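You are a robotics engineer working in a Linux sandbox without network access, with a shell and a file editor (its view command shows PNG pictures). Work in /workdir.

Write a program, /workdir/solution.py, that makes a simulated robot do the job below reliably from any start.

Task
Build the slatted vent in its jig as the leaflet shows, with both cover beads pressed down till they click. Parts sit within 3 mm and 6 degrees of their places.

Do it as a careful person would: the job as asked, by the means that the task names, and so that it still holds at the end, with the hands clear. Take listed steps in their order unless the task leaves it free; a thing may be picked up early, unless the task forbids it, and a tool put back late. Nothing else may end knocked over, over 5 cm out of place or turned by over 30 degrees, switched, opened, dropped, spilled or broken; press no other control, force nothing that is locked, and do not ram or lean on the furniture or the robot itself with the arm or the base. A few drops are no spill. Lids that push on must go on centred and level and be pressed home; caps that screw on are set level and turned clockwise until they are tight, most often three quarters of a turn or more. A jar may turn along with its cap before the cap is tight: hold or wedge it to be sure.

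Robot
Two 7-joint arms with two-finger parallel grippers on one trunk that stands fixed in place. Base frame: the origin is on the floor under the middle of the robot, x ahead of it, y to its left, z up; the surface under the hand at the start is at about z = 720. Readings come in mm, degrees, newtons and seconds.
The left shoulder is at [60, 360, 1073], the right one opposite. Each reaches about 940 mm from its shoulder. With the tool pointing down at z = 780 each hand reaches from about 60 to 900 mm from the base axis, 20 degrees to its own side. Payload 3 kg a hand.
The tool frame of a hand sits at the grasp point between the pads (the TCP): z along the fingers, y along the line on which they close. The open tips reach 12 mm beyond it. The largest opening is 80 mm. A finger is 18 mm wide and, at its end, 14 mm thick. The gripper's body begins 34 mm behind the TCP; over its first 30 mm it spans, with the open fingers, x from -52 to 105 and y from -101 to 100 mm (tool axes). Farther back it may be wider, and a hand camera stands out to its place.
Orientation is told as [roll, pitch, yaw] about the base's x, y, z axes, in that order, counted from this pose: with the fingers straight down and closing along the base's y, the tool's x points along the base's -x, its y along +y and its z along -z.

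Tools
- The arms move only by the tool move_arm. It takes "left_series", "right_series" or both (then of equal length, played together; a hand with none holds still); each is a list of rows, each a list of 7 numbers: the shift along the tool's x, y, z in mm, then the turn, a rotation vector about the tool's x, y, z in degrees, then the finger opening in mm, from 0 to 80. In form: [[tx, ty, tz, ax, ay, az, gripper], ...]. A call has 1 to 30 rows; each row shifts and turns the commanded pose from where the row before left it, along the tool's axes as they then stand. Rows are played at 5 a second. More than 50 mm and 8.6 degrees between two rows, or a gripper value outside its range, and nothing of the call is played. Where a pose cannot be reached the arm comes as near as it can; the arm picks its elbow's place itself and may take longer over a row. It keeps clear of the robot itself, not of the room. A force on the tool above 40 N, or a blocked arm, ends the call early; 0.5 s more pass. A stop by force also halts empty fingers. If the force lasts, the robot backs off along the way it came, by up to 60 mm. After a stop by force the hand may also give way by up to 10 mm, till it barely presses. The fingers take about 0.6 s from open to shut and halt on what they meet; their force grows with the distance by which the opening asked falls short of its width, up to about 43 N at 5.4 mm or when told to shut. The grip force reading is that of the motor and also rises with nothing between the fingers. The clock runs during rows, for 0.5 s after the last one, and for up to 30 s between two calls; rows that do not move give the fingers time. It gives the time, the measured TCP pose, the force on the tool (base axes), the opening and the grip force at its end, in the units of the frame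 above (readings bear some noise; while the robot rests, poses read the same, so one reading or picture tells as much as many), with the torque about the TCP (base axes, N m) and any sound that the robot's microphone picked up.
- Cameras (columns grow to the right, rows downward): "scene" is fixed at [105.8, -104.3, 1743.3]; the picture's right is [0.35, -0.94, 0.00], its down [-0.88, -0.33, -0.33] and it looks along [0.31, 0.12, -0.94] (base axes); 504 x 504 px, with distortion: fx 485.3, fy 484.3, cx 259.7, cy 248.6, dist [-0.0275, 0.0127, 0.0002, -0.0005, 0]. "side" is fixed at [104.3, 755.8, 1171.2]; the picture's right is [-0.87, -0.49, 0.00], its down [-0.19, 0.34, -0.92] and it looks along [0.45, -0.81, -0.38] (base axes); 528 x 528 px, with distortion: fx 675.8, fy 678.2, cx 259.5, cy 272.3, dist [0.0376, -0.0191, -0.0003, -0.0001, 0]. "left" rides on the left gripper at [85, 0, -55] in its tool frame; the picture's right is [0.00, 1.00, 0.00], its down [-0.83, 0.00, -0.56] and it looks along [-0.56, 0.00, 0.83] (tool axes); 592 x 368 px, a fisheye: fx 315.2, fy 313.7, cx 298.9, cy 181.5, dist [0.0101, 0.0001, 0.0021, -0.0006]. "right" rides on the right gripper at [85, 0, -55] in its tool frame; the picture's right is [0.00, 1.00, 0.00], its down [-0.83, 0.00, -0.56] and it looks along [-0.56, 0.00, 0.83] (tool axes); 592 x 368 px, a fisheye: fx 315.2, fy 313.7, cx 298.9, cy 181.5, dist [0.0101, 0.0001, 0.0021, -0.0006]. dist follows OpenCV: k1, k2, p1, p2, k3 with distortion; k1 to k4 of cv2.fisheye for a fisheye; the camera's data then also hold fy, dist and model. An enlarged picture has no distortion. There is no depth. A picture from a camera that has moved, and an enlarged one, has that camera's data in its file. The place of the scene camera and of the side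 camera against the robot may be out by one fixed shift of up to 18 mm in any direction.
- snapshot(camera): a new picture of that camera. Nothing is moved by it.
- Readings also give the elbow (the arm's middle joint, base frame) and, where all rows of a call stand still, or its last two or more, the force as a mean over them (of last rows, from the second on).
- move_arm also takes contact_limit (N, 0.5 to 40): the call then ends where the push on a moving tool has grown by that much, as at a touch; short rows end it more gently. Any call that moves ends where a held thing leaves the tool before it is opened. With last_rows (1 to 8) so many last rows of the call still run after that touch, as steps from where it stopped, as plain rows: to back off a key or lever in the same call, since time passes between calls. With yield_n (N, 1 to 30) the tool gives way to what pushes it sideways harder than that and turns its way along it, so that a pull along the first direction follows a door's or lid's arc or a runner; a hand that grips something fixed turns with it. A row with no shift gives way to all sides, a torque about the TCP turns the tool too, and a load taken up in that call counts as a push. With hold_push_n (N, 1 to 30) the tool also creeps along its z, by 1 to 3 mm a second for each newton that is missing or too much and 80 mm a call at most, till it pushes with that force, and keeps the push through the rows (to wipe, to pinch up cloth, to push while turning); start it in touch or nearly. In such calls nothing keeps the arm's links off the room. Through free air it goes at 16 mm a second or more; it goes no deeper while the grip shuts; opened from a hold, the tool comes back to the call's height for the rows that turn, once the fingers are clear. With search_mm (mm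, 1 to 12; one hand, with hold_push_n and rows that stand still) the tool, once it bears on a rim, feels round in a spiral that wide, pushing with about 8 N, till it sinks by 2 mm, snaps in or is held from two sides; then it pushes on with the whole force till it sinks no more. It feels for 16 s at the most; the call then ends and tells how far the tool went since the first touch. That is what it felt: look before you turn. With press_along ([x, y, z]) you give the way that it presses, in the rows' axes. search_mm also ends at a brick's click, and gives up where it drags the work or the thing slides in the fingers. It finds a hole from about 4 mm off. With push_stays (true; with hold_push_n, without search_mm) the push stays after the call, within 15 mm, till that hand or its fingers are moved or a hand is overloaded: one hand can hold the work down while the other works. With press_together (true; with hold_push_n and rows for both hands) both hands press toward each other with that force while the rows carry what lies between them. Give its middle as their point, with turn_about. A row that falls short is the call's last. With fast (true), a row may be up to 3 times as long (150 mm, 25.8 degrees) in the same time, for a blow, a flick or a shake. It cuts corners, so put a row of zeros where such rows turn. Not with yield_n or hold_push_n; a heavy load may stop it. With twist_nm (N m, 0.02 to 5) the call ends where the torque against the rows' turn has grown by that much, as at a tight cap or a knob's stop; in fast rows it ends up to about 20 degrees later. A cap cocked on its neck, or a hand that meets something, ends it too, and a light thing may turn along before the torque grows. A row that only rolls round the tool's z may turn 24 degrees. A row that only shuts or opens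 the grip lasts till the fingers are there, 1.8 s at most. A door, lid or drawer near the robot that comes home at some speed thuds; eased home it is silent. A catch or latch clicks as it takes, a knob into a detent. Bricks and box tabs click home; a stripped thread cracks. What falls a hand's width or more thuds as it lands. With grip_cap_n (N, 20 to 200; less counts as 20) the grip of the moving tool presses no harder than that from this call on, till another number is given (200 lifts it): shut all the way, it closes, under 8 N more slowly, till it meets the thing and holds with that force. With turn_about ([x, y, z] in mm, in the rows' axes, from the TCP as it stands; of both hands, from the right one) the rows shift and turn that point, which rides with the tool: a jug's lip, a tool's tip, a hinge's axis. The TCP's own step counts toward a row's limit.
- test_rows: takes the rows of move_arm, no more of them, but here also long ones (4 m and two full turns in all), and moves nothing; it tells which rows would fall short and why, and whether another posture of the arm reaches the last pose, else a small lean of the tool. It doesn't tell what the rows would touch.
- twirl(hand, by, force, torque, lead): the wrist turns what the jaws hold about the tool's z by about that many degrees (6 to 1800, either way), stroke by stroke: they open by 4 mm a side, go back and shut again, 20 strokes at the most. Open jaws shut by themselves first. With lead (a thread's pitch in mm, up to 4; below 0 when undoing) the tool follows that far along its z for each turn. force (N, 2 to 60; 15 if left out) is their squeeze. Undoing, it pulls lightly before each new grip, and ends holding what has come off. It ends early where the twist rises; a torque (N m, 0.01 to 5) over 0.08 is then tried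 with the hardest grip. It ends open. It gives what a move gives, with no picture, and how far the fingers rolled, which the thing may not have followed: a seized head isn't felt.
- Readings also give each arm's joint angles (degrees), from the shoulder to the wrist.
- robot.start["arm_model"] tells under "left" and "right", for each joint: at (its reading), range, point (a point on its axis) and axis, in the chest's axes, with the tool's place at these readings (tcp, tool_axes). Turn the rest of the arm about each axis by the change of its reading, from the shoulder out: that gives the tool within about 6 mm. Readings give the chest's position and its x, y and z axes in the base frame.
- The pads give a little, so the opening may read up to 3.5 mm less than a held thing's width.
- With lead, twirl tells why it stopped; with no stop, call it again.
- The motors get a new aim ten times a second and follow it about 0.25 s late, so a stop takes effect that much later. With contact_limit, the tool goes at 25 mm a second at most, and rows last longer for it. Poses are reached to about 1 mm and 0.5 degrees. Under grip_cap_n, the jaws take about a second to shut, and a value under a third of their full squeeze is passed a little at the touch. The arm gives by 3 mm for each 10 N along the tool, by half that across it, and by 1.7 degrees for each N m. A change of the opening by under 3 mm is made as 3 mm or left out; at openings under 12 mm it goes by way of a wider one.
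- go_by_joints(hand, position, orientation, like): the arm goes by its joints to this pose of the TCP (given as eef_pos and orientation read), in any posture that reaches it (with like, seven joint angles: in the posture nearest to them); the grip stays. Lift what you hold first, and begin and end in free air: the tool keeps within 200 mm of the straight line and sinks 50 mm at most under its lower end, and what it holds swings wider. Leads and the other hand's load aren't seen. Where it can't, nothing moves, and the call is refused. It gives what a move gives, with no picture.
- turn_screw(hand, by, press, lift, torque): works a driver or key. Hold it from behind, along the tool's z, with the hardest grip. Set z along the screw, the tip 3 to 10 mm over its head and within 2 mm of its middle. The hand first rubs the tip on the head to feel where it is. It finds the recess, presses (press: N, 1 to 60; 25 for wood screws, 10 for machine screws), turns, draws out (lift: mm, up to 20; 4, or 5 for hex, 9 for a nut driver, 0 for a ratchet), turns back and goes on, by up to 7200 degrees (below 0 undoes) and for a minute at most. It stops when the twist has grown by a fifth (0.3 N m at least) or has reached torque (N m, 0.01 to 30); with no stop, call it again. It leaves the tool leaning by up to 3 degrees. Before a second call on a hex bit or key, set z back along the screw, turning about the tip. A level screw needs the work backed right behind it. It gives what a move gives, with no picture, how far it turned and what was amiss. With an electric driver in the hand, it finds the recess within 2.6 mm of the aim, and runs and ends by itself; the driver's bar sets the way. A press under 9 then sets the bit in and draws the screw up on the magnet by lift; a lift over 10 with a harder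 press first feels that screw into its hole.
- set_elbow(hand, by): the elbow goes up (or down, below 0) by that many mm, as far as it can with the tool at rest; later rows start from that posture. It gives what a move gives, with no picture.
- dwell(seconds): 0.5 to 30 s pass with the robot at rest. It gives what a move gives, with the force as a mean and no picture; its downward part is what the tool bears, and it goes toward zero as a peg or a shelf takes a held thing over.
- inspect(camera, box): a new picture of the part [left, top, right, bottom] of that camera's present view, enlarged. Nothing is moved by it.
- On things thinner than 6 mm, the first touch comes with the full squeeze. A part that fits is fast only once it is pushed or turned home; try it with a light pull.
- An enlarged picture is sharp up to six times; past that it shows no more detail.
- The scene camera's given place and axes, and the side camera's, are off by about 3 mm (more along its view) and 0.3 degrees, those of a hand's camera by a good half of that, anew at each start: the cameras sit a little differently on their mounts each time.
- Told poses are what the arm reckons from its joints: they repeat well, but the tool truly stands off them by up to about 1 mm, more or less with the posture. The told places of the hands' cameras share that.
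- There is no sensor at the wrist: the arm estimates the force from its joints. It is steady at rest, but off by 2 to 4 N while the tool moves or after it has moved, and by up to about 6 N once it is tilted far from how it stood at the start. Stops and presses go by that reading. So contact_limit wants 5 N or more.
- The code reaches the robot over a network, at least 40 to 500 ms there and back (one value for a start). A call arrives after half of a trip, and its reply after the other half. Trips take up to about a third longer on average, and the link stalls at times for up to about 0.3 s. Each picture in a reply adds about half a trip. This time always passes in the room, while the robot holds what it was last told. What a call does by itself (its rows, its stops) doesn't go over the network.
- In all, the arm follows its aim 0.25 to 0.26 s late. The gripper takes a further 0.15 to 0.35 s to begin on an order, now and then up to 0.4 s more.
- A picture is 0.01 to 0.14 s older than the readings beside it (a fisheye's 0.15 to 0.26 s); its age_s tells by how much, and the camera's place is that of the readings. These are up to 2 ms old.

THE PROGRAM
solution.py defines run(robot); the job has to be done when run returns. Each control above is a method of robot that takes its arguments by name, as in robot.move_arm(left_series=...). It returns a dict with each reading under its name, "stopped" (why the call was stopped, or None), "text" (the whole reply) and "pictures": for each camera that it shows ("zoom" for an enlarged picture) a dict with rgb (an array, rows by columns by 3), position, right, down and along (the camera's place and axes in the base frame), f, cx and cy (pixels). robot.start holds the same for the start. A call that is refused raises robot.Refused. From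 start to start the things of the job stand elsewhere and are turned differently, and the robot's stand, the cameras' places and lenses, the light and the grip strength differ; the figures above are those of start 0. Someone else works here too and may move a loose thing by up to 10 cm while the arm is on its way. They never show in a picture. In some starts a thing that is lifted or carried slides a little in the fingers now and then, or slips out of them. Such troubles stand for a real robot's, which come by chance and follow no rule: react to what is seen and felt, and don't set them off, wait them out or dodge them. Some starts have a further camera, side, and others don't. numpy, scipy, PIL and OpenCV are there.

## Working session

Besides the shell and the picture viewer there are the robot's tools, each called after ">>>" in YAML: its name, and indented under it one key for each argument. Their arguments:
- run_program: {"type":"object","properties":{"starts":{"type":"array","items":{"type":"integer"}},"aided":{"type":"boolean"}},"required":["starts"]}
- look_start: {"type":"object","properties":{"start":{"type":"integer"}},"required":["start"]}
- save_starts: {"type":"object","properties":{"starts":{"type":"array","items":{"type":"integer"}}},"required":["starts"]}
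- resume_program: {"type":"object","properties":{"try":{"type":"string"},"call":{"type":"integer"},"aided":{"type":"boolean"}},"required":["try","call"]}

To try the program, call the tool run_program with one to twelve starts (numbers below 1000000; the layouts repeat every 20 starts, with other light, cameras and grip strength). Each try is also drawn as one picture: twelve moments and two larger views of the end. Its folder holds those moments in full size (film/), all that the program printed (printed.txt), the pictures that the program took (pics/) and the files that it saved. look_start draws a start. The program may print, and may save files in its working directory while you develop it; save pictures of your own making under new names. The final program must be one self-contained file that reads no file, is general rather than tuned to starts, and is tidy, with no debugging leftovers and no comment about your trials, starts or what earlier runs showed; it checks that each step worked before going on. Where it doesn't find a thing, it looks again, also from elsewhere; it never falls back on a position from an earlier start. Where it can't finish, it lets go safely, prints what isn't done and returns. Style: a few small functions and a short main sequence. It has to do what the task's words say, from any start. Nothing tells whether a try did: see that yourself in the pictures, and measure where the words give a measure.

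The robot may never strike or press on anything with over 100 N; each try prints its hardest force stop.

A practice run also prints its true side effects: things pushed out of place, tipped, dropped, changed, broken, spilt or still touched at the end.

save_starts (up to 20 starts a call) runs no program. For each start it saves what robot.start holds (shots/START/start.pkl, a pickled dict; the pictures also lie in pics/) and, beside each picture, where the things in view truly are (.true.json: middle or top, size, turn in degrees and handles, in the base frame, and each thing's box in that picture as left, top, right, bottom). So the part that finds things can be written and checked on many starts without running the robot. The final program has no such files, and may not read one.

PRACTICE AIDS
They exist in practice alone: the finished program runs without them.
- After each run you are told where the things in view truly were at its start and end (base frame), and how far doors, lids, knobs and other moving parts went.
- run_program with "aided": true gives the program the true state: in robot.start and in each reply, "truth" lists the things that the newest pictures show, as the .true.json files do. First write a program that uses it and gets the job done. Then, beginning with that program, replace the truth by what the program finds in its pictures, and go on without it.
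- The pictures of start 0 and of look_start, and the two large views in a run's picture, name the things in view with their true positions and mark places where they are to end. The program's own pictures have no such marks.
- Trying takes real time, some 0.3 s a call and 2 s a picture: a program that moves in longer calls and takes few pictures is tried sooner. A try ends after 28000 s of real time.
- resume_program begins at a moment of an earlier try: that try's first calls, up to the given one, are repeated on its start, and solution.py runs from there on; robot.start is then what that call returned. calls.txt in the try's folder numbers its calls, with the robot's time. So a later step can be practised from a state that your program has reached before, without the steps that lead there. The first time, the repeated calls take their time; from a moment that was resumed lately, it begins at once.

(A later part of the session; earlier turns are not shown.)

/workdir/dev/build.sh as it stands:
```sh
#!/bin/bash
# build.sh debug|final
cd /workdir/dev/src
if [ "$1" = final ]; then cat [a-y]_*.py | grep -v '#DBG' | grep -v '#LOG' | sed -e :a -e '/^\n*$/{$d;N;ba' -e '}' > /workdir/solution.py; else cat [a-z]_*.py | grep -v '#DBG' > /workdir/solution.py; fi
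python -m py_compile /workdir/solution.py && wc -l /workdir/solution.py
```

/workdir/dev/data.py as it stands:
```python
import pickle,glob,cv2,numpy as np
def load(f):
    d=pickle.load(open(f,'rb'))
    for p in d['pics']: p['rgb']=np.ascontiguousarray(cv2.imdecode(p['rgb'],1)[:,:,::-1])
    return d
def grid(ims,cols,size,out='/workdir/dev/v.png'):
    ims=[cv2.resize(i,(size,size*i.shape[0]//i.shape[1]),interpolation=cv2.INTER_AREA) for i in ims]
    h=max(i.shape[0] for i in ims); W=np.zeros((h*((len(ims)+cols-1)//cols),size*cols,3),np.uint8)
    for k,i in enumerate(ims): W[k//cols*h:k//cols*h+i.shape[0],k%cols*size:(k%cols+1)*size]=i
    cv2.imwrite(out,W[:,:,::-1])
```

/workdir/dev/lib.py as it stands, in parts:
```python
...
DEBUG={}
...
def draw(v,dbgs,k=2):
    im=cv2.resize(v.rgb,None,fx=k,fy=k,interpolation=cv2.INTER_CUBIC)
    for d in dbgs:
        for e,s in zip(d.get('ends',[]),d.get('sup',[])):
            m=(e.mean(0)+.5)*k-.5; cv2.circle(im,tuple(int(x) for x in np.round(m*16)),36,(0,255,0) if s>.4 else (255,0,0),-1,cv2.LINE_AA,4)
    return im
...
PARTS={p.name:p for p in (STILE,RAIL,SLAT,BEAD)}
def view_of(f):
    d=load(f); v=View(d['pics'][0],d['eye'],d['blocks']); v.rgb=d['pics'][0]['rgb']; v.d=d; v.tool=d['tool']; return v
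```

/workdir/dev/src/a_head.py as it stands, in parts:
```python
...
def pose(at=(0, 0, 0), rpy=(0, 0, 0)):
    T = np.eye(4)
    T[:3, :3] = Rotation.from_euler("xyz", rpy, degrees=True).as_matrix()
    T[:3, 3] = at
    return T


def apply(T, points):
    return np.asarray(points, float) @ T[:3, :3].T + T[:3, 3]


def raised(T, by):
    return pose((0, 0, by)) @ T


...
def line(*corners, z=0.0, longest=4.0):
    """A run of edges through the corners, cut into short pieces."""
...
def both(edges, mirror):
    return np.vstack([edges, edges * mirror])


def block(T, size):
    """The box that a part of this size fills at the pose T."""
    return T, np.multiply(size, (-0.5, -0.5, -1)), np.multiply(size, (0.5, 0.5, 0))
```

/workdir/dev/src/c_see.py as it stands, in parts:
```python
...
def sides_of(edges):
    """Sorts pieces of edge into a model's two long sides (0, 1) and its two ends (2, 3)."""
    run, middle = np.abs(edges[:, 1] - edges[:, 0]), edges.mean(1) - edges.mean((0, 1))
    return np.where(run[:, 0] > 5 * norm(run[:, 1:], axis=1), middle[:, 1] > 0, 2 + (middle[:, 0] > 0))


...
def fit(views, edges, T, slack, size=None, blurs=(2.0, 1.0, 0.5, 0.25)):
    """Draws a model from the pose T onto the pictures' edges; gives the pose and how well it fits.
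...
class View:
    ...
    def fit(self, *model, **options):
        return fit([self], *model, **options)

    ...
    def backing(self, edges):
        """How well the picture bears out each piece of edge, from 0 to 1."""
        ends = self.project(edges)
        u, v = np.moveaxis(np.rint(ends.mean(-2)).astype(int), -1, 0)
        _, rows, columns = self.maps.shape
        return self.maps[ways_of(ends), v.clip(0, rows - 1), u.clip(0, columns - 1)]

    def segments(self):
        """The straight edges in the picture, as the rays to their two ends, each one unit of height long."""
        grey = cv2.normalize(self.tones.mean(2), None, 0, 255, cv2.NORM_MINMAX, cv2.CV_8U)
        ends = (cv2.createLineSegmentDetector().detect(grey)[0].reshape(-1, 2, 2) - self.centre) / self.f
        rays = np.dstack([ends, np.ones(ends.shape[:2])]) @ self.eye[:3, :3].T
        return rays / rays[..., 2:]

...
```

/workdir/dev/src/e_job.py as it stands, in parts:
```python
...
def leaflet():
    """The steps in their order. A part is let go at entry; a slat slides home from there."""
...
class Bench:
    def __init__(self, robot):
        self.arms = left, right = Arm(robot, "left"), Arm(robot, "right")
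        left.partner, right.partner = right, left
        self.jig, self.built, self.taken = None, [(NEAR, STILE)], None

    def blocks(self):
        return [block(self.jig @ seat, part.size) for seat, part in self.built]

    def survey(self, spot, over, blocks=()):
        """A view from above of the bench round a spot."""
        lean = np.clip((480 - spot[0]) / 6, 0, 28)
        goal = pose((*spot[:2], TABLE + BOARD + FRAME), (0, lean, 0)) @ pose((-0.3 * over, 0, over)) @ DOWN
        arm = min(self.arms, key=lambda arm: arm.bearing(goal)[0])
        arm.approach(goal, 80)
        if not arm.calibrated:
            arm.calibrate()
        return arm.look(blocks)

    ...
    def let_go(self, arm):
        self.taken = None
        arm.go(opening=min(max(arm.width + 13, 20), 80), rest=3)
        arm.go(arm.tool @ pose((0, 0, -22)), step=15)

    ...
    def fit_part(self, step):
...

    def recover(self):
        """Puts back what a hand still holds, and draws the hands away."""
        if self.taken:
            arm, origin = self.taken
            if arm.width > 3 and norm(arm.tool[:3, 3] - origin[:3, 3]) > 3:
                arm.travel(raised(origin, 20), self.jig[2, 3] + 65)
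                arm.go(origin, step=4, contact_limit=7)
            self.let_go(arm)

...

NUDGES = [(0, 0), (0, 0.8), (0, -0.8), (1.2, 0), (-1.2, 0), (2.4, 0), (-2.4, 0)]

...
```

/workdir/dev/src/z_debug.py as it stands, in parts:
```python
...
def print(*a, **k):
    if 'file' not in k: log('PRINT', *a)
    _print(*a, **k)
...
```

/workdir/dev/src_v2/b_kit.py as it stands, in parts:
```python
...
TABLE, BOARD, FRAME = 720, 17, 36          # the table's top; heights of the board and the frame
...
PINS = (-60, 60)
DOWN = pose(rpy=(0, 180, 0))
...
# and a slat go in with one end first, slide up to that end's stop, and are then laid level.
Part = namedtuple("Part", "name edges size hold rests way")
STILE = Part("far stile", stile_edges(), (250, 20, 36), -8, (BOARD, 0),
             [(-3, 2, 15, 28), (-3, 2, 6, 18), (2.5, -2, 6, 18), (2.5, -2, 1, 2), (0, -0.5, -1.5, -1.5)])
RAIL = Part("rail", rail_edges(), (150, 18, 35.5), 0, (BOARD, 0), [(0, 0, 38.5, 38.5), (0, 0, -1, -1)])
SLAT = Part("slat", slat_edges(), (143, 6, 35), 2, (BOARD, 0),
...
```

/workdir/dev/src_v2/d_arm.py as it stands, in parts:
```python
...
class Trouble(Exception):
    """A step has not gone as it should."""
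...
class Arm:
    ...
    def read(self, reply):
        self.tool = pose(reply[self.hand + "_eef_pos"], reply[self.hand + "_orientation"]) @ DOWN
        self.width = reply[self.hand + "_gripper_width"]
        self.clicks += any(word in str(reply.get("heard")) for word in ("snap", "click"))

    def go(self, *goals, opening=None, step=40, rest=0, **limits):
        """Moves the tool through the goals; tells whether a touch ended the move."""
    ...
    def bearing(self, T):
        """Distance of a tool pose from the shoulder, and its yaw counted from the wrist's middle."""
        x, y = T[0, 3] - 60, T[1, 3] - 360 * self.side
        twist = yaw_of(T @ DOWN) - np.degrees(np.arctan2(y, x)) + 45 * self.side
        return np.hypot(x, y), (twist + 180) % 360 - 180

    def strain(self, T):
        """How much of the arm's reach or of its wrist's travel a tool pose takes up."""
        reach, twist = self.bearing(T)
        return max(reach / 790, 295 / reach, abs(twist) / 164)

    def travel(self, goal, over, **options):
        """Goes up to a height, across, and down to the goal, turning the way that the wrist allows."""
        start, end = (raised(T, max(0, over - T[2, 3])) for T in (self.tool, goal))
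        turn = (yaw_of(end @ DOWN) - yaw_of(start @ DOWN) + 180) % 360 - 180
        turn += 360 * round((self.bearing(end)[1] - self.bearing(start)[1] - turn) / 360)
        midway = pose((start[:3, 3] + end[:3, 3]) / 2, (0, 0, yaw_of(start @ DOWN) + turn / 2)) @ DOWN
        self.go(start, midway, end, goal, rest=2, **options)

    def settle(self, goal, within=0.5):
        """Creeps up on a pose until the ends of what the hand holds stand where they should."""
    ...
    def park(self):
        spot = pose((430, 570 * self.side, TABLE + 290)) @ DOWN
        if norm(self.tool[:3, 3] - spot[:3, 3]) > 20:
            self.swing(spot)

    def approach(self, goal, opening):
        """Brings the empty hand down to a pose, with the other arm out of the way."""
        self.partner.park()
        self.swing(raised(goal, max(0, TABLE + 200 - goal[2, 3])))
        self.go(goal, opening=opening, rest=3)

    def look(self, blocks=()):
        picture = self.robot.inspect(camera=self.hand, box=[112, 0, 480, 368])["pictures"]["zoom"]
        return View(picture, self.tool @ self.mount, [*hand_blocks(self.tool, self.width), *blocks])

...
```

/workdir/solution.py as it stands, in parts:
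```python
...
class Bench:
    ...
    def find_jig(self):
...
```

View /workdir/dev/v.png

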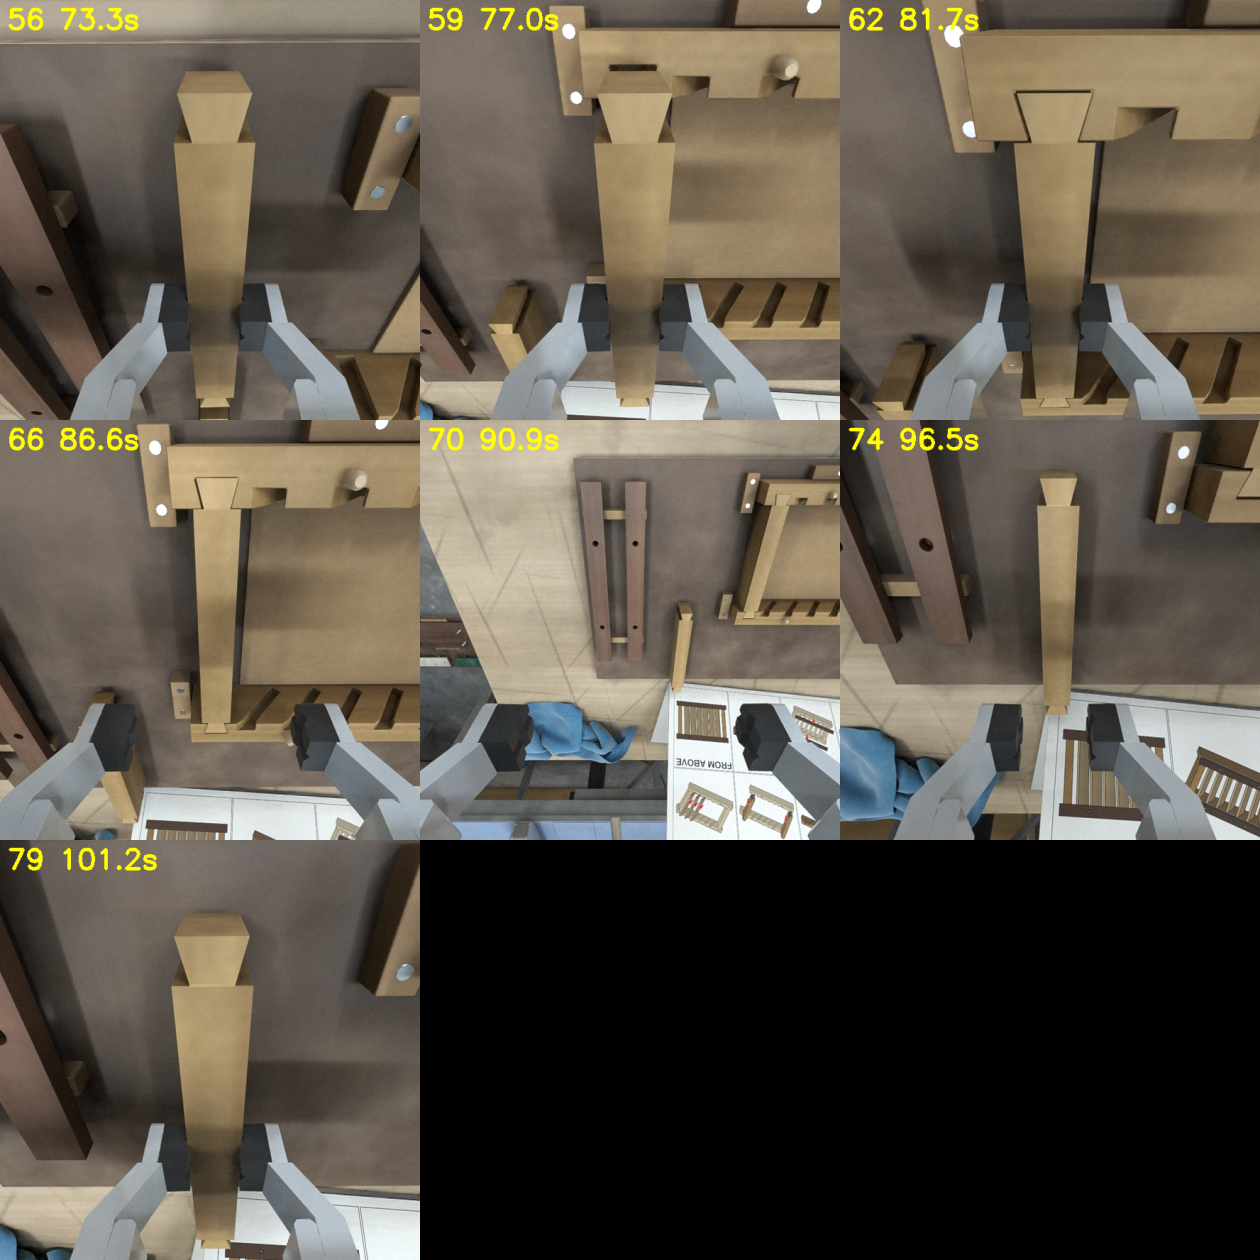

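```bash
cd /workdir/dev; cp -r src src_v3; cat > src/c_tilted.py <<'E'
# ---------------------------------------------------------------- finding a part that has fallen

def box_edges(size, longest):
    x, y, z = np.divide(size, (2, 2, 1))
    runs = [line((-x, b, c), (x, b, c), longest=3 * longest) for b in (-y, y) for c in (0, -z)]
    return np.vstack(runs + [line((a, -y, 0), (a, y, 0), (a, y, -z), (a, -y, -z), (a, -y, 0), longest=longest) for a in (-x, x)])


def depth_in(points, blocks):
    """How deep the points reach into any of the boxes; below zero, how far they keep clear."""
    return max(np.minimum(apply(inv(T), points) - a, b - apply(inv(T), points)).min(-1).max() for T, a, b in blocks)


def lines_in(views, middle, radius):
    """Straight edges in space round a point: those of each picture, at the depths that the others bear out."""
    heights = np.array([(z - rise / 2, z + rise / 2) for z in range(TABLE, TABLE + 100, 2) for rise in range(-50, 51, 2)])
    for view in views:
        eye = view.eye[:3, 3]
        for rays in view.segments():
            a, b = eye + rays * (middle[2] - eye[2])
            if norm(b - a) < 35 or norm((a + b) / 2 - middle) > radius:
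                continue
            ends = eye + rays * (heights[np.abs(np.diff(heights)[:, 0]) < 0.45 * norm(b - a), :, None] - eye[2])
            cuts = np.linspace(ends[:, 0], ends[:, 1], 8, axis=1)
            pieces = np.stack([cuts[:, :-1], cuts[:, 1:]], 2)
            score = np.mean([other.backing(pieces).mean(1) for other in views if other is not view], 0)
            for _ in range(2):
                best = ends[score.argmax()]
                if score.max() > 0.55:
                    yield best
                score[norm(ends - best, axis=2).max(1) < 7] = 0


def box_along(views, a, b, size):
    """The likeliest pose of a box that has one of its long edges on the line from a to b, and its score."""
    edges, half = box_edges(size, 7), np.divide(size, 2)
    centred = edges.mean(1) + half * (0, 0, 1)
    faces = np.sign(centred) * np.isclose(np.abs(centred), half)
    sides = np.array([(1, 1, 0, 0), (1, 1, 0, 0), (0, 0, 1, 0), (0, 0, 0, 1.0)])[sides_of(edges)]
    along, play = (b - a) / norm(b - a), max(half[0] - norm(b - a) / 2, 0) + 2
    heading = pose(rpy=(0, -np.degrees(np.arcsin(along[2])), np.degrees(np.arctan2(along[1], along[0]))))
    turns = heading[:3, :3] @ Rotation.from_euler("zx", list(product((0, 180), range(0, 360, 6))), degrees=True).as_matrix()
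    origins = (a + b) / 2 - turns[:, :, 1] * half[1]
    slides = np.arange(-play, play, 3)[:, None] * along
    placed = (np.einsum("tij,pej->tpei", turns, edges) + origins[:, None, None])[:, None] + slides[:, None, None]
    score = 1
    for view in views:
        eye = np.einsum("tji,tj->ti", turns, view.eye[:3, 3] - origins) + half * (0, 0, 1)
        seen = (faces * eye[:, None] > half).any(-1)[:, None]
        score = score * ((view.backing(placed) * seen) @ sides / (seen @ sides) + 0.1).prod(-1)
    turn, slide = np.unravel_index(score.argmax(), score.shape)
    T = pose(origins[turn] + slides[slide])
    T[:3, :3] = turns[turn]
    return T, score.max() ** (0.25 / len(views)) - 0.1


def top_up(views, part, T):
    """Of the two poses in which a part fills the same box, the one that has its top where the pictures show it."""
    poses = T, T @ pose((0, 0, -part.size[2]), (180, 0, 0))
    shown = lambda T: sum(view.backing(apply(T, part.marks)).mean() for view in views) if len(part.marks) else 0
    return max(poses, key=lambda T: shown(T) + T[2, 2])


def lying_about(views, part, middle, blocks):
    """The poses of the parts of one kind round a point, however they lie; the surest first."""
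    edges, found = box_edges(part.size, 3), []
    lines = [ends for ends in lines_in(views, middle, 160) if max(-depth_in(end, blocks) for end in ends) > 2.5]
    for T, score in sorted((box_along(views, *ends, part.size) for ends in lines), key=lambda box: -box[1])[:40]:
        T, quality = fit(views, edges, T, (3, 3, 3, 5, 3, 2), part.size, (2, 1, 0.5, 0.3))
        if depth_in(apply(T, edges), blocks) < 4 and apply(T, edges)[..., 2].min() > TABLE - 3:
            found.append((top_up(views, part, T), quality * score))
    if DEBUG is None: log('   FOUND', [(_p(T).round().tolist(), round(float(q), 2)) for T, q in sorted(found, key=lambda f: -f[1])[:3]])  #LOG
    return [T for T, sureness in sorted(found, key=lambda f: -f[1]) if sureness > 0.45]


E
python - <<'E'
import re
p='/workdir/dev/src/b_kit.py'; s=open(p).read()
s=s.replace('''Part = namedtuple("Part", "name edges size hold rests way")''','''# marks: edges that tell its top from its bottom when it lies on its side.
Part = namedtuple("Part", "name edges size hold rests way marks", defaults=[()])''')
s=s.replace('''(2.5, -2, 1, 2), (0, -0.5, -1.5, -1.5)])''','''(2.5, -2, 1, 2), (0, -0.5, -1.5, -1.5)],
             np.vstack([line((x - 2, 0, 0), (x - 2, 0, 8), (x + 2, 0, 8), (x + 2, 0, 0)) for x in PINS]))''')
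s=s.replace('''[(0, 0, 38.5, 38.5), (0, 0, -1, -1)])''','''[(0, 0, 38.5, 38.5), (0, 0, -1, -1)],
            both(np.vstack([both(line((67, 5.7), (75, 7.7), z=z), (1, -1, 1)) for z in (0, -31.5)]), (-1, 1, 1)))''')
open(p,'w').write(s)

p='/workdir/dev/src/d_arm.py'; s=open(p).read()
s=s.replace('''    def look(self, blocks=()):''','''    def let_go(self):
        self.go(opening=min(max(self.width + 13, 20), 80), rest=3)
        self.go(self.tool @ pose((0, 0, -22)), step=15)

    def look(self, blocks=()):''')
open(p,'w').write(s)

p='/workdir/dev/src/e_job.py'; s=open(p).read()
s=s.replace('''    def survey(self, spot, over, blocks=()):
        """A view from above of the bench round a spot."""
        lean = np.clip((480 - spot[0]) / 6, 0, 28)
        goal = pose((*spot[:2], TABLE + BOARD + FRAME), (0, lean, 0)) @ pose((-0.3 * over, 0, over)) @ DOWN
        arm = min(self.arms, key=lambda arm: arm.bearing(goal)[0])
        arm.approach(goal, 80)
''','''    def survey(self, spot, over, blocks=(), yaw=0):
        """A view from above of the bench round a spot."""
        aim = pose((*spot[:2], TABLE + BOARD + FRAME), (0, np.clip((480 - spot[0]) / 6, 0, 28), 0))
        arm = min(self.arms, key=lambda arm: arm.bearing(aim)[0])
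        arm.approach(aim @ pose(rpy=(0, 0, yaw)) @ pose((-0.3 * over, 0, over)) @ DOWN, 80)
''')
s=s.replace('''        self.taken = None
        arm.go(opening=min(max(arm.width + 13, 20), 80), rest=3)
        arm.go(arm.tool @ pose((0, 0, -22)), step=15)
''','''        self.taken = None
        arm.let_go()
''')
a=s.index('    def recover(self):'); b=s.index('NUDGES = ')
s=s[:a]+'''    def find_stray(self, part, spot):
        """A part round a spot that neither stands ready to be picked nor sits in a seat."""
        views = [self.survey(spot, 200, self.blocks(), yaw) for yaw in (-50, 0, 50)]
        for T in lying_about(views, part, np.array([*spot[:2], TABLE + 45]), self.blocks()):
            rest = T[2, 3] - part.size[2] - (self.jig[2, 3] - FRAME - BOARD)
            ready = T[2, 2] > 0.997 and np.abs(np.subtract(part.rests, rest)).min() < 2.5
            seated = any(norm(apply(inv(self.jig @ step.seat), T[:3, 3])) < 4 for step in leaflet() if step.part is part)
            if not (ready or seated):
                return T

    def take_stray(self, part, T, face, width, height):
        """Lifts a part by the face that is uppermost; gives the arm and the tool's pose on that face."""
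        roll = np.degrees(np.arcsin((T @ face)[2, 1]))
        skew, depth = np.clip(roll, -20, 20) - roll, min(height, 12) / 2
        lower = abs(np.sin(np.radians(skew))) * width / 2
        for share in (0.36, -0.36, 0.18, -0.18, 0.01, -0.01)[::1 if width > 30 else -1]:
            spot = pose((share * part.size[0], 0, -depth))
            hand = pose((0, 0, 13 - depth - lower), (0, 0, 180 * (share > 0))) @ DOWN
            goal = T @ face @ spot @ pose(rpy=(skew, 0, 0)) @ hand
            arm = min(self.arms, key=lambda arm: arm.strain(goal))
            if arm.strain(goal) > 1.05:
                continue
            arm.approach(goal @ pose((0, 0, -50)), width + 10 + abs(skew) / 5)
            arm.settle(goal @ pose((0, 0, -30)), 1)
            arm.go(goal, step=4, contact_limit=10)
            short = inv(goal) @ arm.tool
            if short[2, 3] < -3 - lower:
                arm.go(goal @ pose((0, 0, -50)))
                continue
            arm.go(opening=0, rest=3)
            self.taken = arm, arm.tool
            if abs(arm.width - width) > 4:
                raise Trouble(f"the fallen {part.name} is not in the fingers")
            arm.go(arm.tool @ pose((0, 0, -45)), step=10)
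            return arm, spot @ hand @ short
        raise Trouble(f"the fingers do not get down beside the fallen {part.name}")

    def hand_over(self, arm, part, grip):
        """Passes a part that is held across its height to the other hand, which takes it by its top."""
        other, end = arm.partner, np.sign(grip[0, 3])
        T = pose((450, 0, TABLE + 190), (-45 * np.sign(grip[1, 2]), 0, 90 * arm.side * end))
        new_grip = pose((grip[0, 3] - 104 * end, 0, part.hold), (0, 0, 180 * (end < 0))) @ DOWN
        arm.travel(T @ grip, TABLE + 190)
        arm.settle(T @ grip, 1)
        other.travel(T @ new_grip @ pose((40, 0, -50)), 0, opening=part.size[1] + 30)
        other.settle(T @ new_grip @ pose((0, 0, -25)), 1)
        other.go(T @ new_grip, step=8, contact_limit=10)
        other.go(opening=0, rest=3)
        if abs(other.width - part.size[1]) > 4:
            other.let_go()
            raise Trouble(f"the other hand does not get the {part.name}")
        self.taken = other, None
        arm.let_go()
        arm.go(arm.tool @ pose((80, 0, -30)))
        arm.park()
        return other, inv(T) @ other.tool

    def set_down(self, arm, grip, height):
        """Puts what the hand holds on the bare board behind the frame; gives that place."""
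        places = [self.jig @ pose((175, 20, height - FRAME), (0, 0, yaw)) for yaw in (90, -90)]
        place = min(places, key=lambda T: arm.strain(T @ grip))
        arm.travel(raised(place @ grip, 15), self.jig[2, 3] + 45 + height)
        arm.settle(raised(place @ grip, 12), 1)
        arm.go(raised(place @ grip, -3), step=2.5, contact_limit=8)
        self.let_go(arm)
        return place[:3, 3]

    def clear_up(self, part, spot):
        """Stands up a part that has fallen near a spot."""
        for _ in range(3):
            T = self.find_stray(part, spot)
            if T is None:
                return
            face, (_, width, height), side = np.eye(4), part.size, np.sign(T[2, 1])
            if T[2, 2] < 0.57:
                face, width, height = pose((0, side * width / 2, -height / 2), (-90 * side, 0, 0)), height, width
            arm, grip = self.take_stray(part, T, face, width, height)
            if T[2, 2] < 0.57 and abs(grip[0, 3]) > 0.3 * part.size[0]:
                arm, grip, height = *self.hand_over(arm, part, face @ grip), part.size[2]
            spot = self.last_seen = self.set_down(arm, grip, height)

    def recover(self):
        """Puts back what a hand still holds, and draws the hands away."""
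        if self.taken:
            arm, origin = self.taken
            if origin is not None and arm.width > 3 and norm(arm.tool[:3, 3] - origin[:3, 3]) > 3:
                arm.travel(raised(origin, 20), self.jig[2, 3] + 65)
                arm.go(origin, step=4, contact_limit=7)
            self.let_go(arm)

    def do(self, step):
        self.last_seen, mishap = apply(self.jig, (*step.supply, 0)), None
        for _ in range(8):
            try:
                if mishap is not None:
                    self.recover()
                    self.clear_up(step.part, mishap)
                self.fit_part(step)
                self.built.append((step.seat, step.part))
                return
            except Trouble as trouble:
                print(trouble)
                mishap = min(self.arms, key=lambda arm: arm.tool[2, 3]).tool[:3, 3]
        raise Trouble(f"a {step.part.name} could not be fitted")


'''+s[b:]
open(p,'w').write(s)
E
cat build.sh >/dev/null; ./build.sh debug; sed -n 76,84p ../runs/019_start147/calls.txt | cut -c1-150
```

```text
876 /workdir/solution.py
76 98.3 s move_arm
77 99.5 s move_arm
78 101.1 s move_arm
79 101.2 s inspect
80 102.7 s move_arm
81 104.1 s move_arm
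82 105.1 s move_arm
83 106.1 s move_arm
84 107.4 s go_by_joints
```

```bash
cd /workdir/dev; cat > resume.sh <<'E'
#!/bin/bash
# resume.sh N M : steps[:N] are built, rescue step N, go on to M
/workdir/dev/build.sh debug
cat >> /workdir/solution.py <<F

def _run(robot):
    bench = Bench(robot); low = min(bench.arms, key=lambda arm: arm.tool[2, 3]); spot = low.tool[:3, 3].copy()
    low.let_go(); bench.find_jig(); steps = list(leaflet())
    for step in steps[:$1]: bench.built.append((step.seat, step.part))
    try: bench.clear_up(steps[$1].part, spot)
    except Trouble as t: print(t); bench.recover()
    for step in steps[$1:$2]: bench.do(step)
F
E
chmod +x resume.sh; ./resume.sh 2 3
```

```text
876 /workdir/solution.py
```

>>> resume_program:
  try: "019_start147"
  call: 80
  aided: true

```text
start 147: the program crashed; ended at 103 s after 0 calls; force stops 0; side effects: none; picture: runs/020_start147/film.png
truly, at the start (base frame, mm): far vent stile middle [660.0, 40.0, 759.0], turned -90.0 degrees; dovetailed rail middle [477.0, -150.0, 755.0], turned -90.0 degrees; dovetailed rail middle [643.0, -150.0, 755.0], turned -90.0 degrees; vent slat middle [445.0, 275.0, 754.0], turned 0.0 degrees; vent slat middle [487.0, 275.0, 754.0], turned 0.0 degrees; vent slat middle [529.0, 275.0, 754.0], turned 0.0 degrees; vent slat middle [571.0, 275.0, 754.0], turned 0.0 degrees; vent slat middle [613.0, 275.0, 754.0], turned 0.0 degrees; vent slat middle [655.0, 275.0, 754.0], turned 0.0 degrees; walnut cover bead middle [540.0, -218.0, 753.0], turned 0.0 degrees; walnut cover bead middle [540.0, -265.0, 753.0], turned 0.0 degrees; near vent stile middle [425.0, 40.0, 759.0], turned -90.0 degrees; vent kit board middle [560.0, 40.0, 734.0], turned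 -90.0 degrees; folded orange t-shirt middle [570.0, 611.0, 749.0], turned -89.0 degrees; folded orange t-shirt middle [576.0, 603.0, 729.0], turned -91.0 degrees; vent leaflet middle [869.0, 39.0, 853.0], turned -98.0 degrees
truly, at the end (base frame, mm): far vent stile middle [576.0, 40.0, 759.0], turned -90.0 degrees; dovetailed rail middle [500.0, -67.0, 755.0], turned -90.0 degrees; dovetailed rail middle [643.0, -177.0, 746.0], turned 10.0 degrees; vent slat middle [445.0, 275.0, 754.0], turned 0.0 degrees; vent slat middle [487.0, 275.0, 754.0], turned 0.0 degrees; vent slat middle [529.0, 275.0, 754.0], turned 0.0 degrees; vent slat middle [571.0, 275.0, 754.0], turned 0.0 degrees; vent slat middle [613.0, 275.0, 754.0], turned 0.0 degrees; vent slat middle [655.0, 275.0, 754.0], turned 0.0 degrees; walnut cover bead middle [540.0, -218.0, 753.0], turned 0.0 degrees; walnut cover bead middle [540.0, -265.0, 753.0], turned 0.0 degrees; vent kit board middle [560.0, 40.0, 734.0], turned -90.0 degrees; vent leaflet middle [869.0, 39.0, 853.0], turned -98.0 degrees; near vent stile middle [425.0, 41.0, 759.0], turned -90.0 degrees; folded orange t-shirt middle [570.0, 611.0, 749.0], turned -89.0 degrees; folded orange t-shirt middle [576.0, 603.0, 729.0], turned -91.0 degrees
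Traceback (most recent call last):
  File "solution.py", line 874, in run
    try: _run(_Robot(robot))
         ~~~~^^^^^^^^^^^^^^^
  File "solution.py", line 879, in _run
    bench = Bench(robot); low = min(bench.arms, key=lambda arm: arm.tool[2, 3]); spot = low.tool[:3, 3].copy()
  File "solution.py", line 869, in _dinit
    def _dinit(self, robot): _S['bench'] = self; _S['r'] = robot.start; _init(self, robot)
                                                                        ~~~~~^^^^^^^^^^^^^
  File "solution.py", line 502, in __init__
    self.arms = left, right = Arm(robot, "left"), Arm(robot, "right")
                              ~~~^^^^^^^^^^^^^^^
  File "solution.py", line 379, in __init__
    eye, picture = np.eye(4), robot.start["pictures"][hand]
                              ~~~~~~~~~~~~~~~~~~~~~~~^^^^^^
KeyError: 'left'
```

```bash
cd /workdir/dev; sed -i 's|^    bench = Bench(robot); low|    for h in ("left", "right"): robot.start["pictures"][h] = robot.snapshot(camera=h)["pictures"][h]\n    bench = Bench(robot); low|' resume.sh; ./resume.sh 2 3
```

```text
876 /workdir/solution.py
```

>>> resume_program:
  try: "019_start147"
  call: 80
  aided: true

```text
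start 147: the program ran to its end; ended at 330 s after 125 calls; force stops 0; side effects: vent rail1 on the floor; picture: runs/021_start147/film.png
truly, at the start (base frame, mm): far vent stile middle [660.0, 40.0, 759.0], turned -90.0 degrees; dovetailed rail middle [477.0, -150.0, 755.0], turned -90.0 degrees; dovetailed rail middle [643.0, -150.0, 755.0], turned -90.0 degrees; vent slat middle [445.0, 275.0, 754.0], turned 0.0 degrees; vent slat middle [487.0, 275.0, 754.0], turned 0.0 degrees; vent slat middle [529.0, 275.0, 754.0], turned 0.0 degrees; vent slat middle [571.0, 275.0, 754.0], turned 0.0 degrees; vent slat middle [613.0, 275.0, 754.0], turned 0.0 degrees; vent slat middle [655.0, 275.0, 754.0], turned 0.0 degrees; walnut cover bead middle [540.0, -218.0, 753.0], turned 0.0 degrees; walnut cover bead middle [540.0, -265.0, 753.0], turned 0.0 degrees; near vent stile middle [425.0, 40.0, 759.0], turned -90.0 degrees; vent kit board middle [560.0, 40.0, 734.0], turned -90.0 degrees; folded orange t-shirt middle [570.0, 611.0, 749.0], turned -89.0 degrees; folded orange t-shirt middle [576.0, 603.0, 729.0], turned -91.0 degrees; vent leaflet middle [869.0, 39.0, 853.0], turned -98.0 degrees
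truly, at the end (base frame, mm): far vent stile middle [575.0, 39.0, 759.0], turned -90.0 degrees; dovetailed rail middle [500.0, -68.0, 755.0], turned 90.0 degrees; dovetailed rail middle [261.0, 21.0, 9.0], turned 19.0 degrees; vent slat middle [445.0, 275.0, 754.0], turned 0.0 degrees; vent slat middle [487.0, 275.0, 754.0], turned 0.0 degrees; vent slat middle [529.0, 275.0, 754.0], turned 0.0 degrees; vent slat middle [571.0, 275.0, 754.0], turned 0.0 degrees; vent slat middle [613.0, 275.0, 754.0], turned 0.0 degrees; vent slat middle [655.0, 275.0, 754.0], turned 0.0 degrees; walnut cover bead middle [540.0, -218.0, 753.0], turned 0.0 degrees; walnut cover bead middle [540.0, -265.0, 753.0], turned 0.0 degrees; near vent stile middle [425.0, 40.0, 759.0], turned -90.0 degrees; vent kit board middle [560.0, 40.0, 734.0], turned -90.0 degrees; folded orange t-shirt middle [570.0, 611.0, 749.0], turned -89.0 degrees; folded orange t-shirt middle [576.0, 603.0, 729.0], turned -91.0 degrees; vent leaflet middle [871.0, 39.0, 853.0], turned -98.0 degrees
calls 125 pics 23 sim 330 real 232
```

```bash
cd /workdir/runs/021_start147; grep -v '^ *[0-9.]* *\(best\|fit\)' log.txt | cut -c1-230 | head -50; grep -n "" calls.txt | sed -n 108,135p | cut -c1-120 | tr '\n' ';'
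```

```text
114.6 LOOK v001 call 11 calibrate l w 79.9 [ 389.9   50.  1073.    -0.2   -0.1    0.1] [ 10 -19  32 136  12  61  34]
114.6 LOOK v002 call 12 survey l w 79.9 [ 389.9   50.  1073.    -0.2   -0.1    0.1] [ 10 -19  32 136  12  61  34]
121.8 LOOK v003 call 16 survey l w 79.9 [456.6  39.6 912.7  -0.1  -0.2   0.1] [ 35   8   4 135  -1  37  40]
132.3 LOOK v004 call 23 calibrate r w 79.7 [ 603.8 -104.5  972.9   -0.2    0.3  -50.1] [ 62  20 -40 113  16  53  65]
132.3 LOOK v005 call 24 survey r w 79.7 [ 603.8 -104.5  972.9   -0.2    0.3  -50.1] [ 62  20 -40 113  16  53  65]
137.8 LOOK v006 call 28 survey r w 79.7 [ 583.2 -150.5  972.3    0.     0.1    0. ] [ 22   9   0 122   0  49  22]
142.1 LOOK v007 call 32 survey r w 79.7 [ 604.  -196.3  973.     0.1    0.    49.9] [-12  12  29 121  -7  49 -28]
142.1    FOUND [([643.0, -196.0, 747.0, 89.0, 0.0, 1.0], 0.48), ([643.0, -196.0, 747.0, -89.0, -0.0, -179.0], 0.48), ([643.0, -196.0, 747.0, -89.0, -0.0, -179.0], 0.47)]
180.8    guarded take_stray left [-0.46 -0.23 -0.79  0.01  1.22 -0.33] False
198.2    guarded hand_over left [ 0.74  0.85  0.14  0.2  -0.14  0.  ] False
214.1    guarded set_down left [-0.6   0.14 -0.31  0.2   0.24  0.37] False
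215.6    call 55 stop: None heard: thud, thud [325.5, 70.5, 770.4] [0.7, -0.1, 1.9]
223.5 LOOK v008 call 60 survey l w 79.9 [377.5  65.8 970.  -20.4  16.4 -53.1] [ 11   0  26 132  16  70 -22]
228.0 LOOK v009 call 64 survey l w 79.9 [357.9  20.4 979.6  -0.2  25.8  -0.1] [ 14   1  28 130  18  70  33]
232.9 LOOK v010 call 68 survey l w 79.9 [376.7 -25.8 970.5  20.5  16.4  53. ] [ 81  12 -38 120  26  73  80]
232.9    FOUND [([402.0, 48.0, 765.0, 8.0, -4.0, -90.0], 0.39), ([401.0, 7.0, 770.0, 9.0, -7.0, -91.0], 0.37), ([401.0, 74.0, 770.0, 7.0, 4.0, -89.0], 0.32)]
251.9 LOOK v011 call 72 survey l w 79.9 [ 400.3  299.6 1026.6    0.1    3.2    0.1] [  6 -32   4 156   3  59   8]
258.2 LOOK v012 call 76 survey l w 79.9 [ 475.9  249.5 1022.9   -0.     0.1   -0.3] [  7 -17   8 144   3  52  12]
258.2    SIGHT rail [-57.2  -45.05  -0.49   0.01   0.01 -90.18] q [0.61] [0.61 0.59 0.58 0.57 0.54 0.54 0.54 0.54 0.52 0.5 ] | stile est-true [-19.2  44.9  -3.5] tilt 0
264.1 LOOK v013 call 80 look_closely l w 24.7 [557.   85.4 843.1   0.   -0.4 -90.2] [ -6  29  34 122 -27  36 -43]
268.9 LOOK v014 call 84 survey l w 79.7 [ 373.4  249.9 1032.7   -0.    21.6   -0.1] [ 23 -23  -7 146   4  78  16]
268.9    SIGHT rail [101.71 -23.41  -0.5   -0.    -0.01 -89.67] q [0.61] [0.61 0.57 0.51 0.48 0.48 0.48 0.47 0.47 0.46 0.46] | stile est-true [-27.1  22.4  -3.5] tilt 0
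279.4 LOOK v015 call 90 look_closely r w 24.8 [396.9  63.4 843.8   0.   -0.   90.2] [ 28  22  22 129 -16  32 -28]
287.1 LOOK v016 call 96 survey l w 79.7 [ 474.7  460.1 1022.8    0.1   -0.    -0.1] [-16 -17   2 145   1  52 -14]
291.9 LOOK v017 call 100 survey l w 79.7 [ 372.7  460.2 1032.8   -0.2   21.8    0.2] [-26 -23  10 146  -2  78 -16]
297.5 LOOK v018 call 104 survey l w 79.7 [ 475.2   39.7 1023.3    0.1   -0.1   -0.3] [ 14  -1  24 127   0  54  37]
297.5    SIGHT rail [ -0.17 107.62  -0.53   0.01   0.01 179.88] q [0.87] [0.87 0.53 0.53 0.48 0.47 0.46 0.45 0.45 0.45 0.44] | rail est-true [-0.3 -0.7  0.4] tilt 0
307.0 LOOK v019 call 110 look_closely r w 24.8 [499.4 -67.7 843.6   0.3   0.1  -0.2] [ 31  19   2 132  -1  29  34]
310.2    guarded pick left [ 0.04 -0.01  0.33  0.1   0.    0.39] False
311.8 LOOK v020 call 115 pick r w 17.3 [500.1 -67.4 773.1  -0.1  -0.   -0.7] [ 32  29   1 130  -2  21  36]
319.7 LOOK v021 call 118 insert r w 17.3 [500.6 -67.5 815.7  -0.4  -0.  179.5] [  -2   28   33  130  -30   29 -125]
324.5    guarded insert left [ 0.19 -0.   -1.35 -0.2  -0.08  0.21] False
324.5 LOOK v022 call 121 insert r w 17.3 [499.8 -68.1 773.1   0.1   0.1 179.5] [   4   33   26  128  -34   26 -122]
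324.5    ENDS rail [0.07 0.45] [-0.28  0.  ] [ 0.51 -0.5 ]
329.6 LOOK v023 call 125 is_seated r w 60.1 [499.8 -67.1 828.5   0.1   0.1 179.9] [  -2   26   33  130  -28   31 -127]
108:108 137.9 s inspect;109:109 138.7 s move_arm;110:110 140.7 s go_by_joints;111:111 142.1 s move_arm;112:112 142.1 s inspect;113:113 172.9 s move_arm;114:114 176.1 s go_by_joints;115:115 177.8 s move_arm;116:116 178.6 s move_arm;117:117 180.8 s move_arm;118:118 182.4 s move_arm;119:119 184.0 s move_arm;120:120 188.5 s move_arm;121:121 189.3 s move_arm;122:122 190.1 s move_arm;123:123 195.6 s move_arm;124:124 196.6 s move_arm;125:125 198.2 s move_arm;126:126 200.0 s move_arm;127:127 201.3 s move_arm;128:128 202.3 s move_arm;129:129 203.7 s move_arm;130:130 204.4 s move_arm;131:131 208.1 s go_by_joints;132:132 211.3 s move_arm;133:133 212.1 s move_arm;134:134 214.1 s move_arm;135:135 215.6 s move_arm;
```

View /workdir/runs/021_start147/film.png

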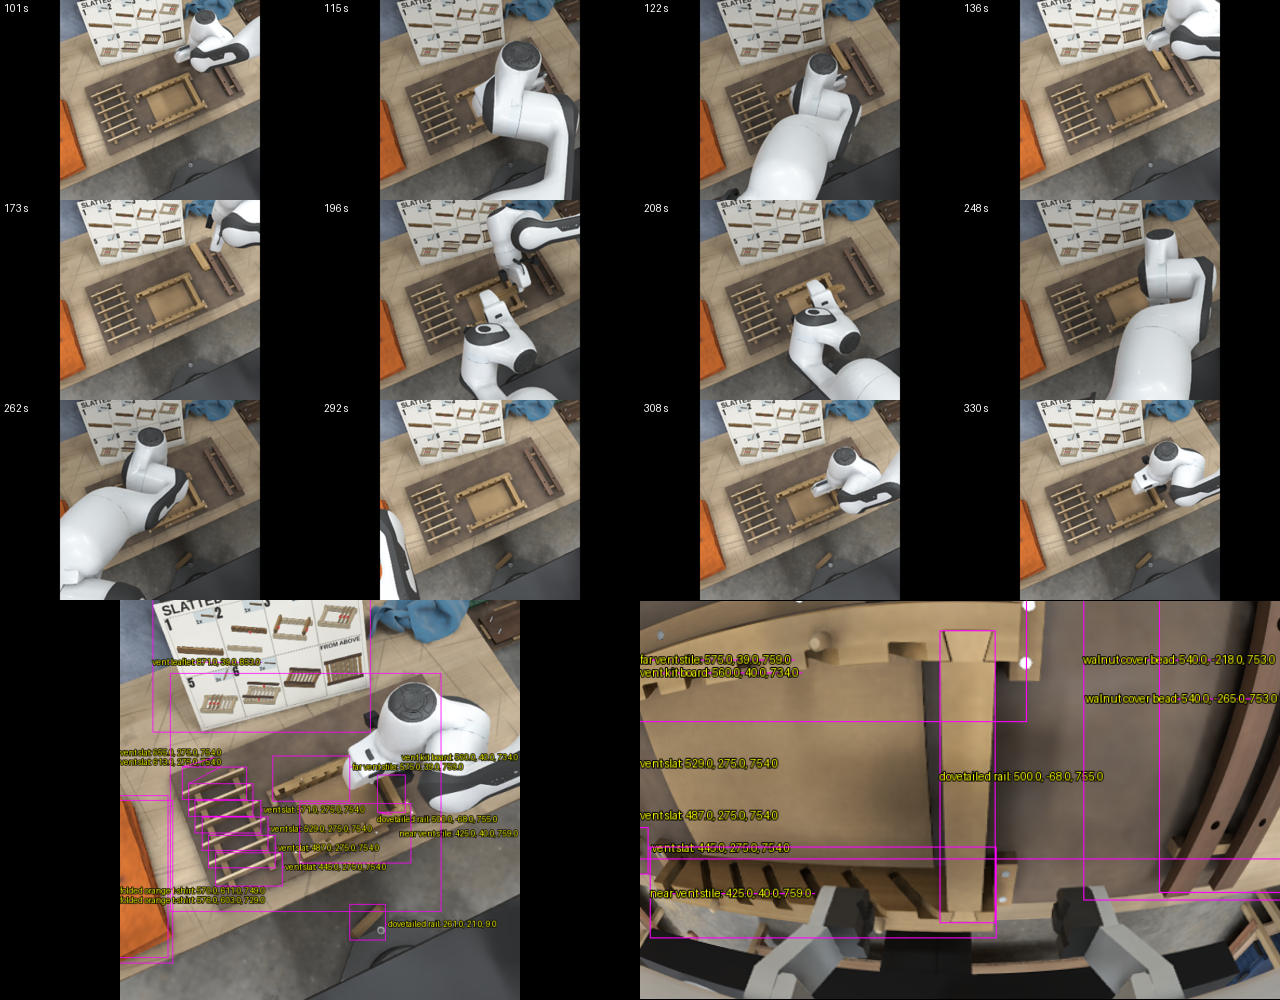

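```bash
cd /workdir/dev; sed -i 's|low.let_go(); bench.find_jig(); steps|low.let_go(); bench.jig = pose((480, 50, 773)); bench.survey((480, 50), 300); b = [t for t in _S["truth"] if "board" in t["name"]][0]["centre"]; bench.jig = pose((b[0] - 60, b[1], 773)); steps|' resume.sh
cat > f1.py <<'E'
from lib import *
def log(*a): pass
V=[view_of(f'/workdir/runs/021_start147/v00{i}_survey.pkl') for i in (5,6,7)]
jig=pose((500,40,773)); built=[block(jig@T,PARTS[n].size) for T,n in V[0].d['built']]
mid=np.array([643,-150,765.])
t=time.time(); L=list(lines_in(V,mid,160)); print(len(L),time.time()-t)
for size in ((150,18,35.5),(129,18.4,35.5)):
    t=time.time(); B=sorted((box_along(V,*l,size) for l in L),key=lambda b:-b[1]); print(time.time()-t); t=time.time()
    ims=[]
    for T,s in B[:8]:
        F,q=fit(V,box_edges(size,3),T,(3,3,3,5,3,2),size,(2,1,.5,.3)); print('%.2f %.2f'%(s,q),apply(F,(0,0,-17.7)),F[2,:3],[sum(v.backing(apply(X,RAIL.marks)).mean() for v in V).round(2) for X in (F,F@pose((0,0,-35.5),(180,0,0)))])
        if not ims: ims=[draw(v,[dict(ends=DEBUG['ends'][DEBUG['view']==i],sup=DEBUG['sup'][DEBUG['view']==i])],1) for i,v in enumerate(V)]
    print(time.time()-t)
print(V[0].f,V[0].rgb.shape)
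grid(ims,3,560)
E
OMP_NUM_THREADS=1 python f1.py
```

```text
164 0.9243733882904053
29.177215099334717
0.74 0.65 [ 642.7  -177.91  746.5 ] [-0.01  1.    0.02] [np.float32(1.71), np.float32(0.93)]
0.74 0.65 [ 642.71 -177.81  746.5 ] [ 0.01  1.   -0.01] [np.float32(0.93), np.float32(1.71)]
0.73 0.64 [ 642.71 -177.91  746.49] [-0.01  1.    0.01] [np.float32(1.71), np.float32(0.93)]
0.73 0.64 [ 642.7  -177.92  746.5 ] [-0.01  1.    0.02] [np.float32(1.71), np.float32(0.93)]
0.73 0.65 [ 642.71 -177.81  746.49] [ 0.01  1.   -0.01] [np.float32(0.93), np.float32(1.71)]
0.70 0.65 [ 642.7  -177.91  746.51] [-0.01  1.    0.02] [np.float32(1.71), np.float32(0.93)]
0.70 0.64 [ 642.71 -177.81  746.5 ] [ 0.01  1.   -0.01] [np.float32(0.93), np.float32(1.71)]
0.70 0.64 [ 642.71 -177.91  746.5 ] [-0.01  1.    0.01] [np.float32(1.72), np.float32(0.92)]
0.26069164276123047
21.72456192970276
0.75 0.66 [ 642.54 -177.83  747.03] [ 0.01  1.   -0.02] [np.float32(0.92), np.float32(1.72)]
0.74 0.66 [ 642.54 -177.83  747.04] [ 0.01  1.   -0.02] [np.float32(0.93), np.float32(1.71)]
0.74 0.66 [ 642.57 -177.93  747.04] [-0.01  1.    0.02] [np.float32(1.71), np.float32(0.93)]
0.73 0.67 [ 642.57 -177.93  746.99] [-0.01  1.    0.02] [np.float32(1.72), np.float32(0.92)]
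0.72 0.66 [ 642.56 -177.83  747.03] [ 0.01  1.   -0.02] [np.float32(0.93), np.float32(1.71)]
0.72 0.67 [ 642.53 -177.93  747.03] [-0.01  1.    0.02] [np.float32(1.72), np.float32(0.93)]
0.69 0.66 [ 642.49 -177.83  747.08] [ 0.01  1.   -0.02] [np.float32(0.92), np.float32(1.69)]
0.69 0.66 [ 642.64 -177.94  746.96] [-0.    1.    0.02] [np.float32(1.72), np.float32(0.92)]
0.2954213619232178
386.7 (592, 592, 3)
```

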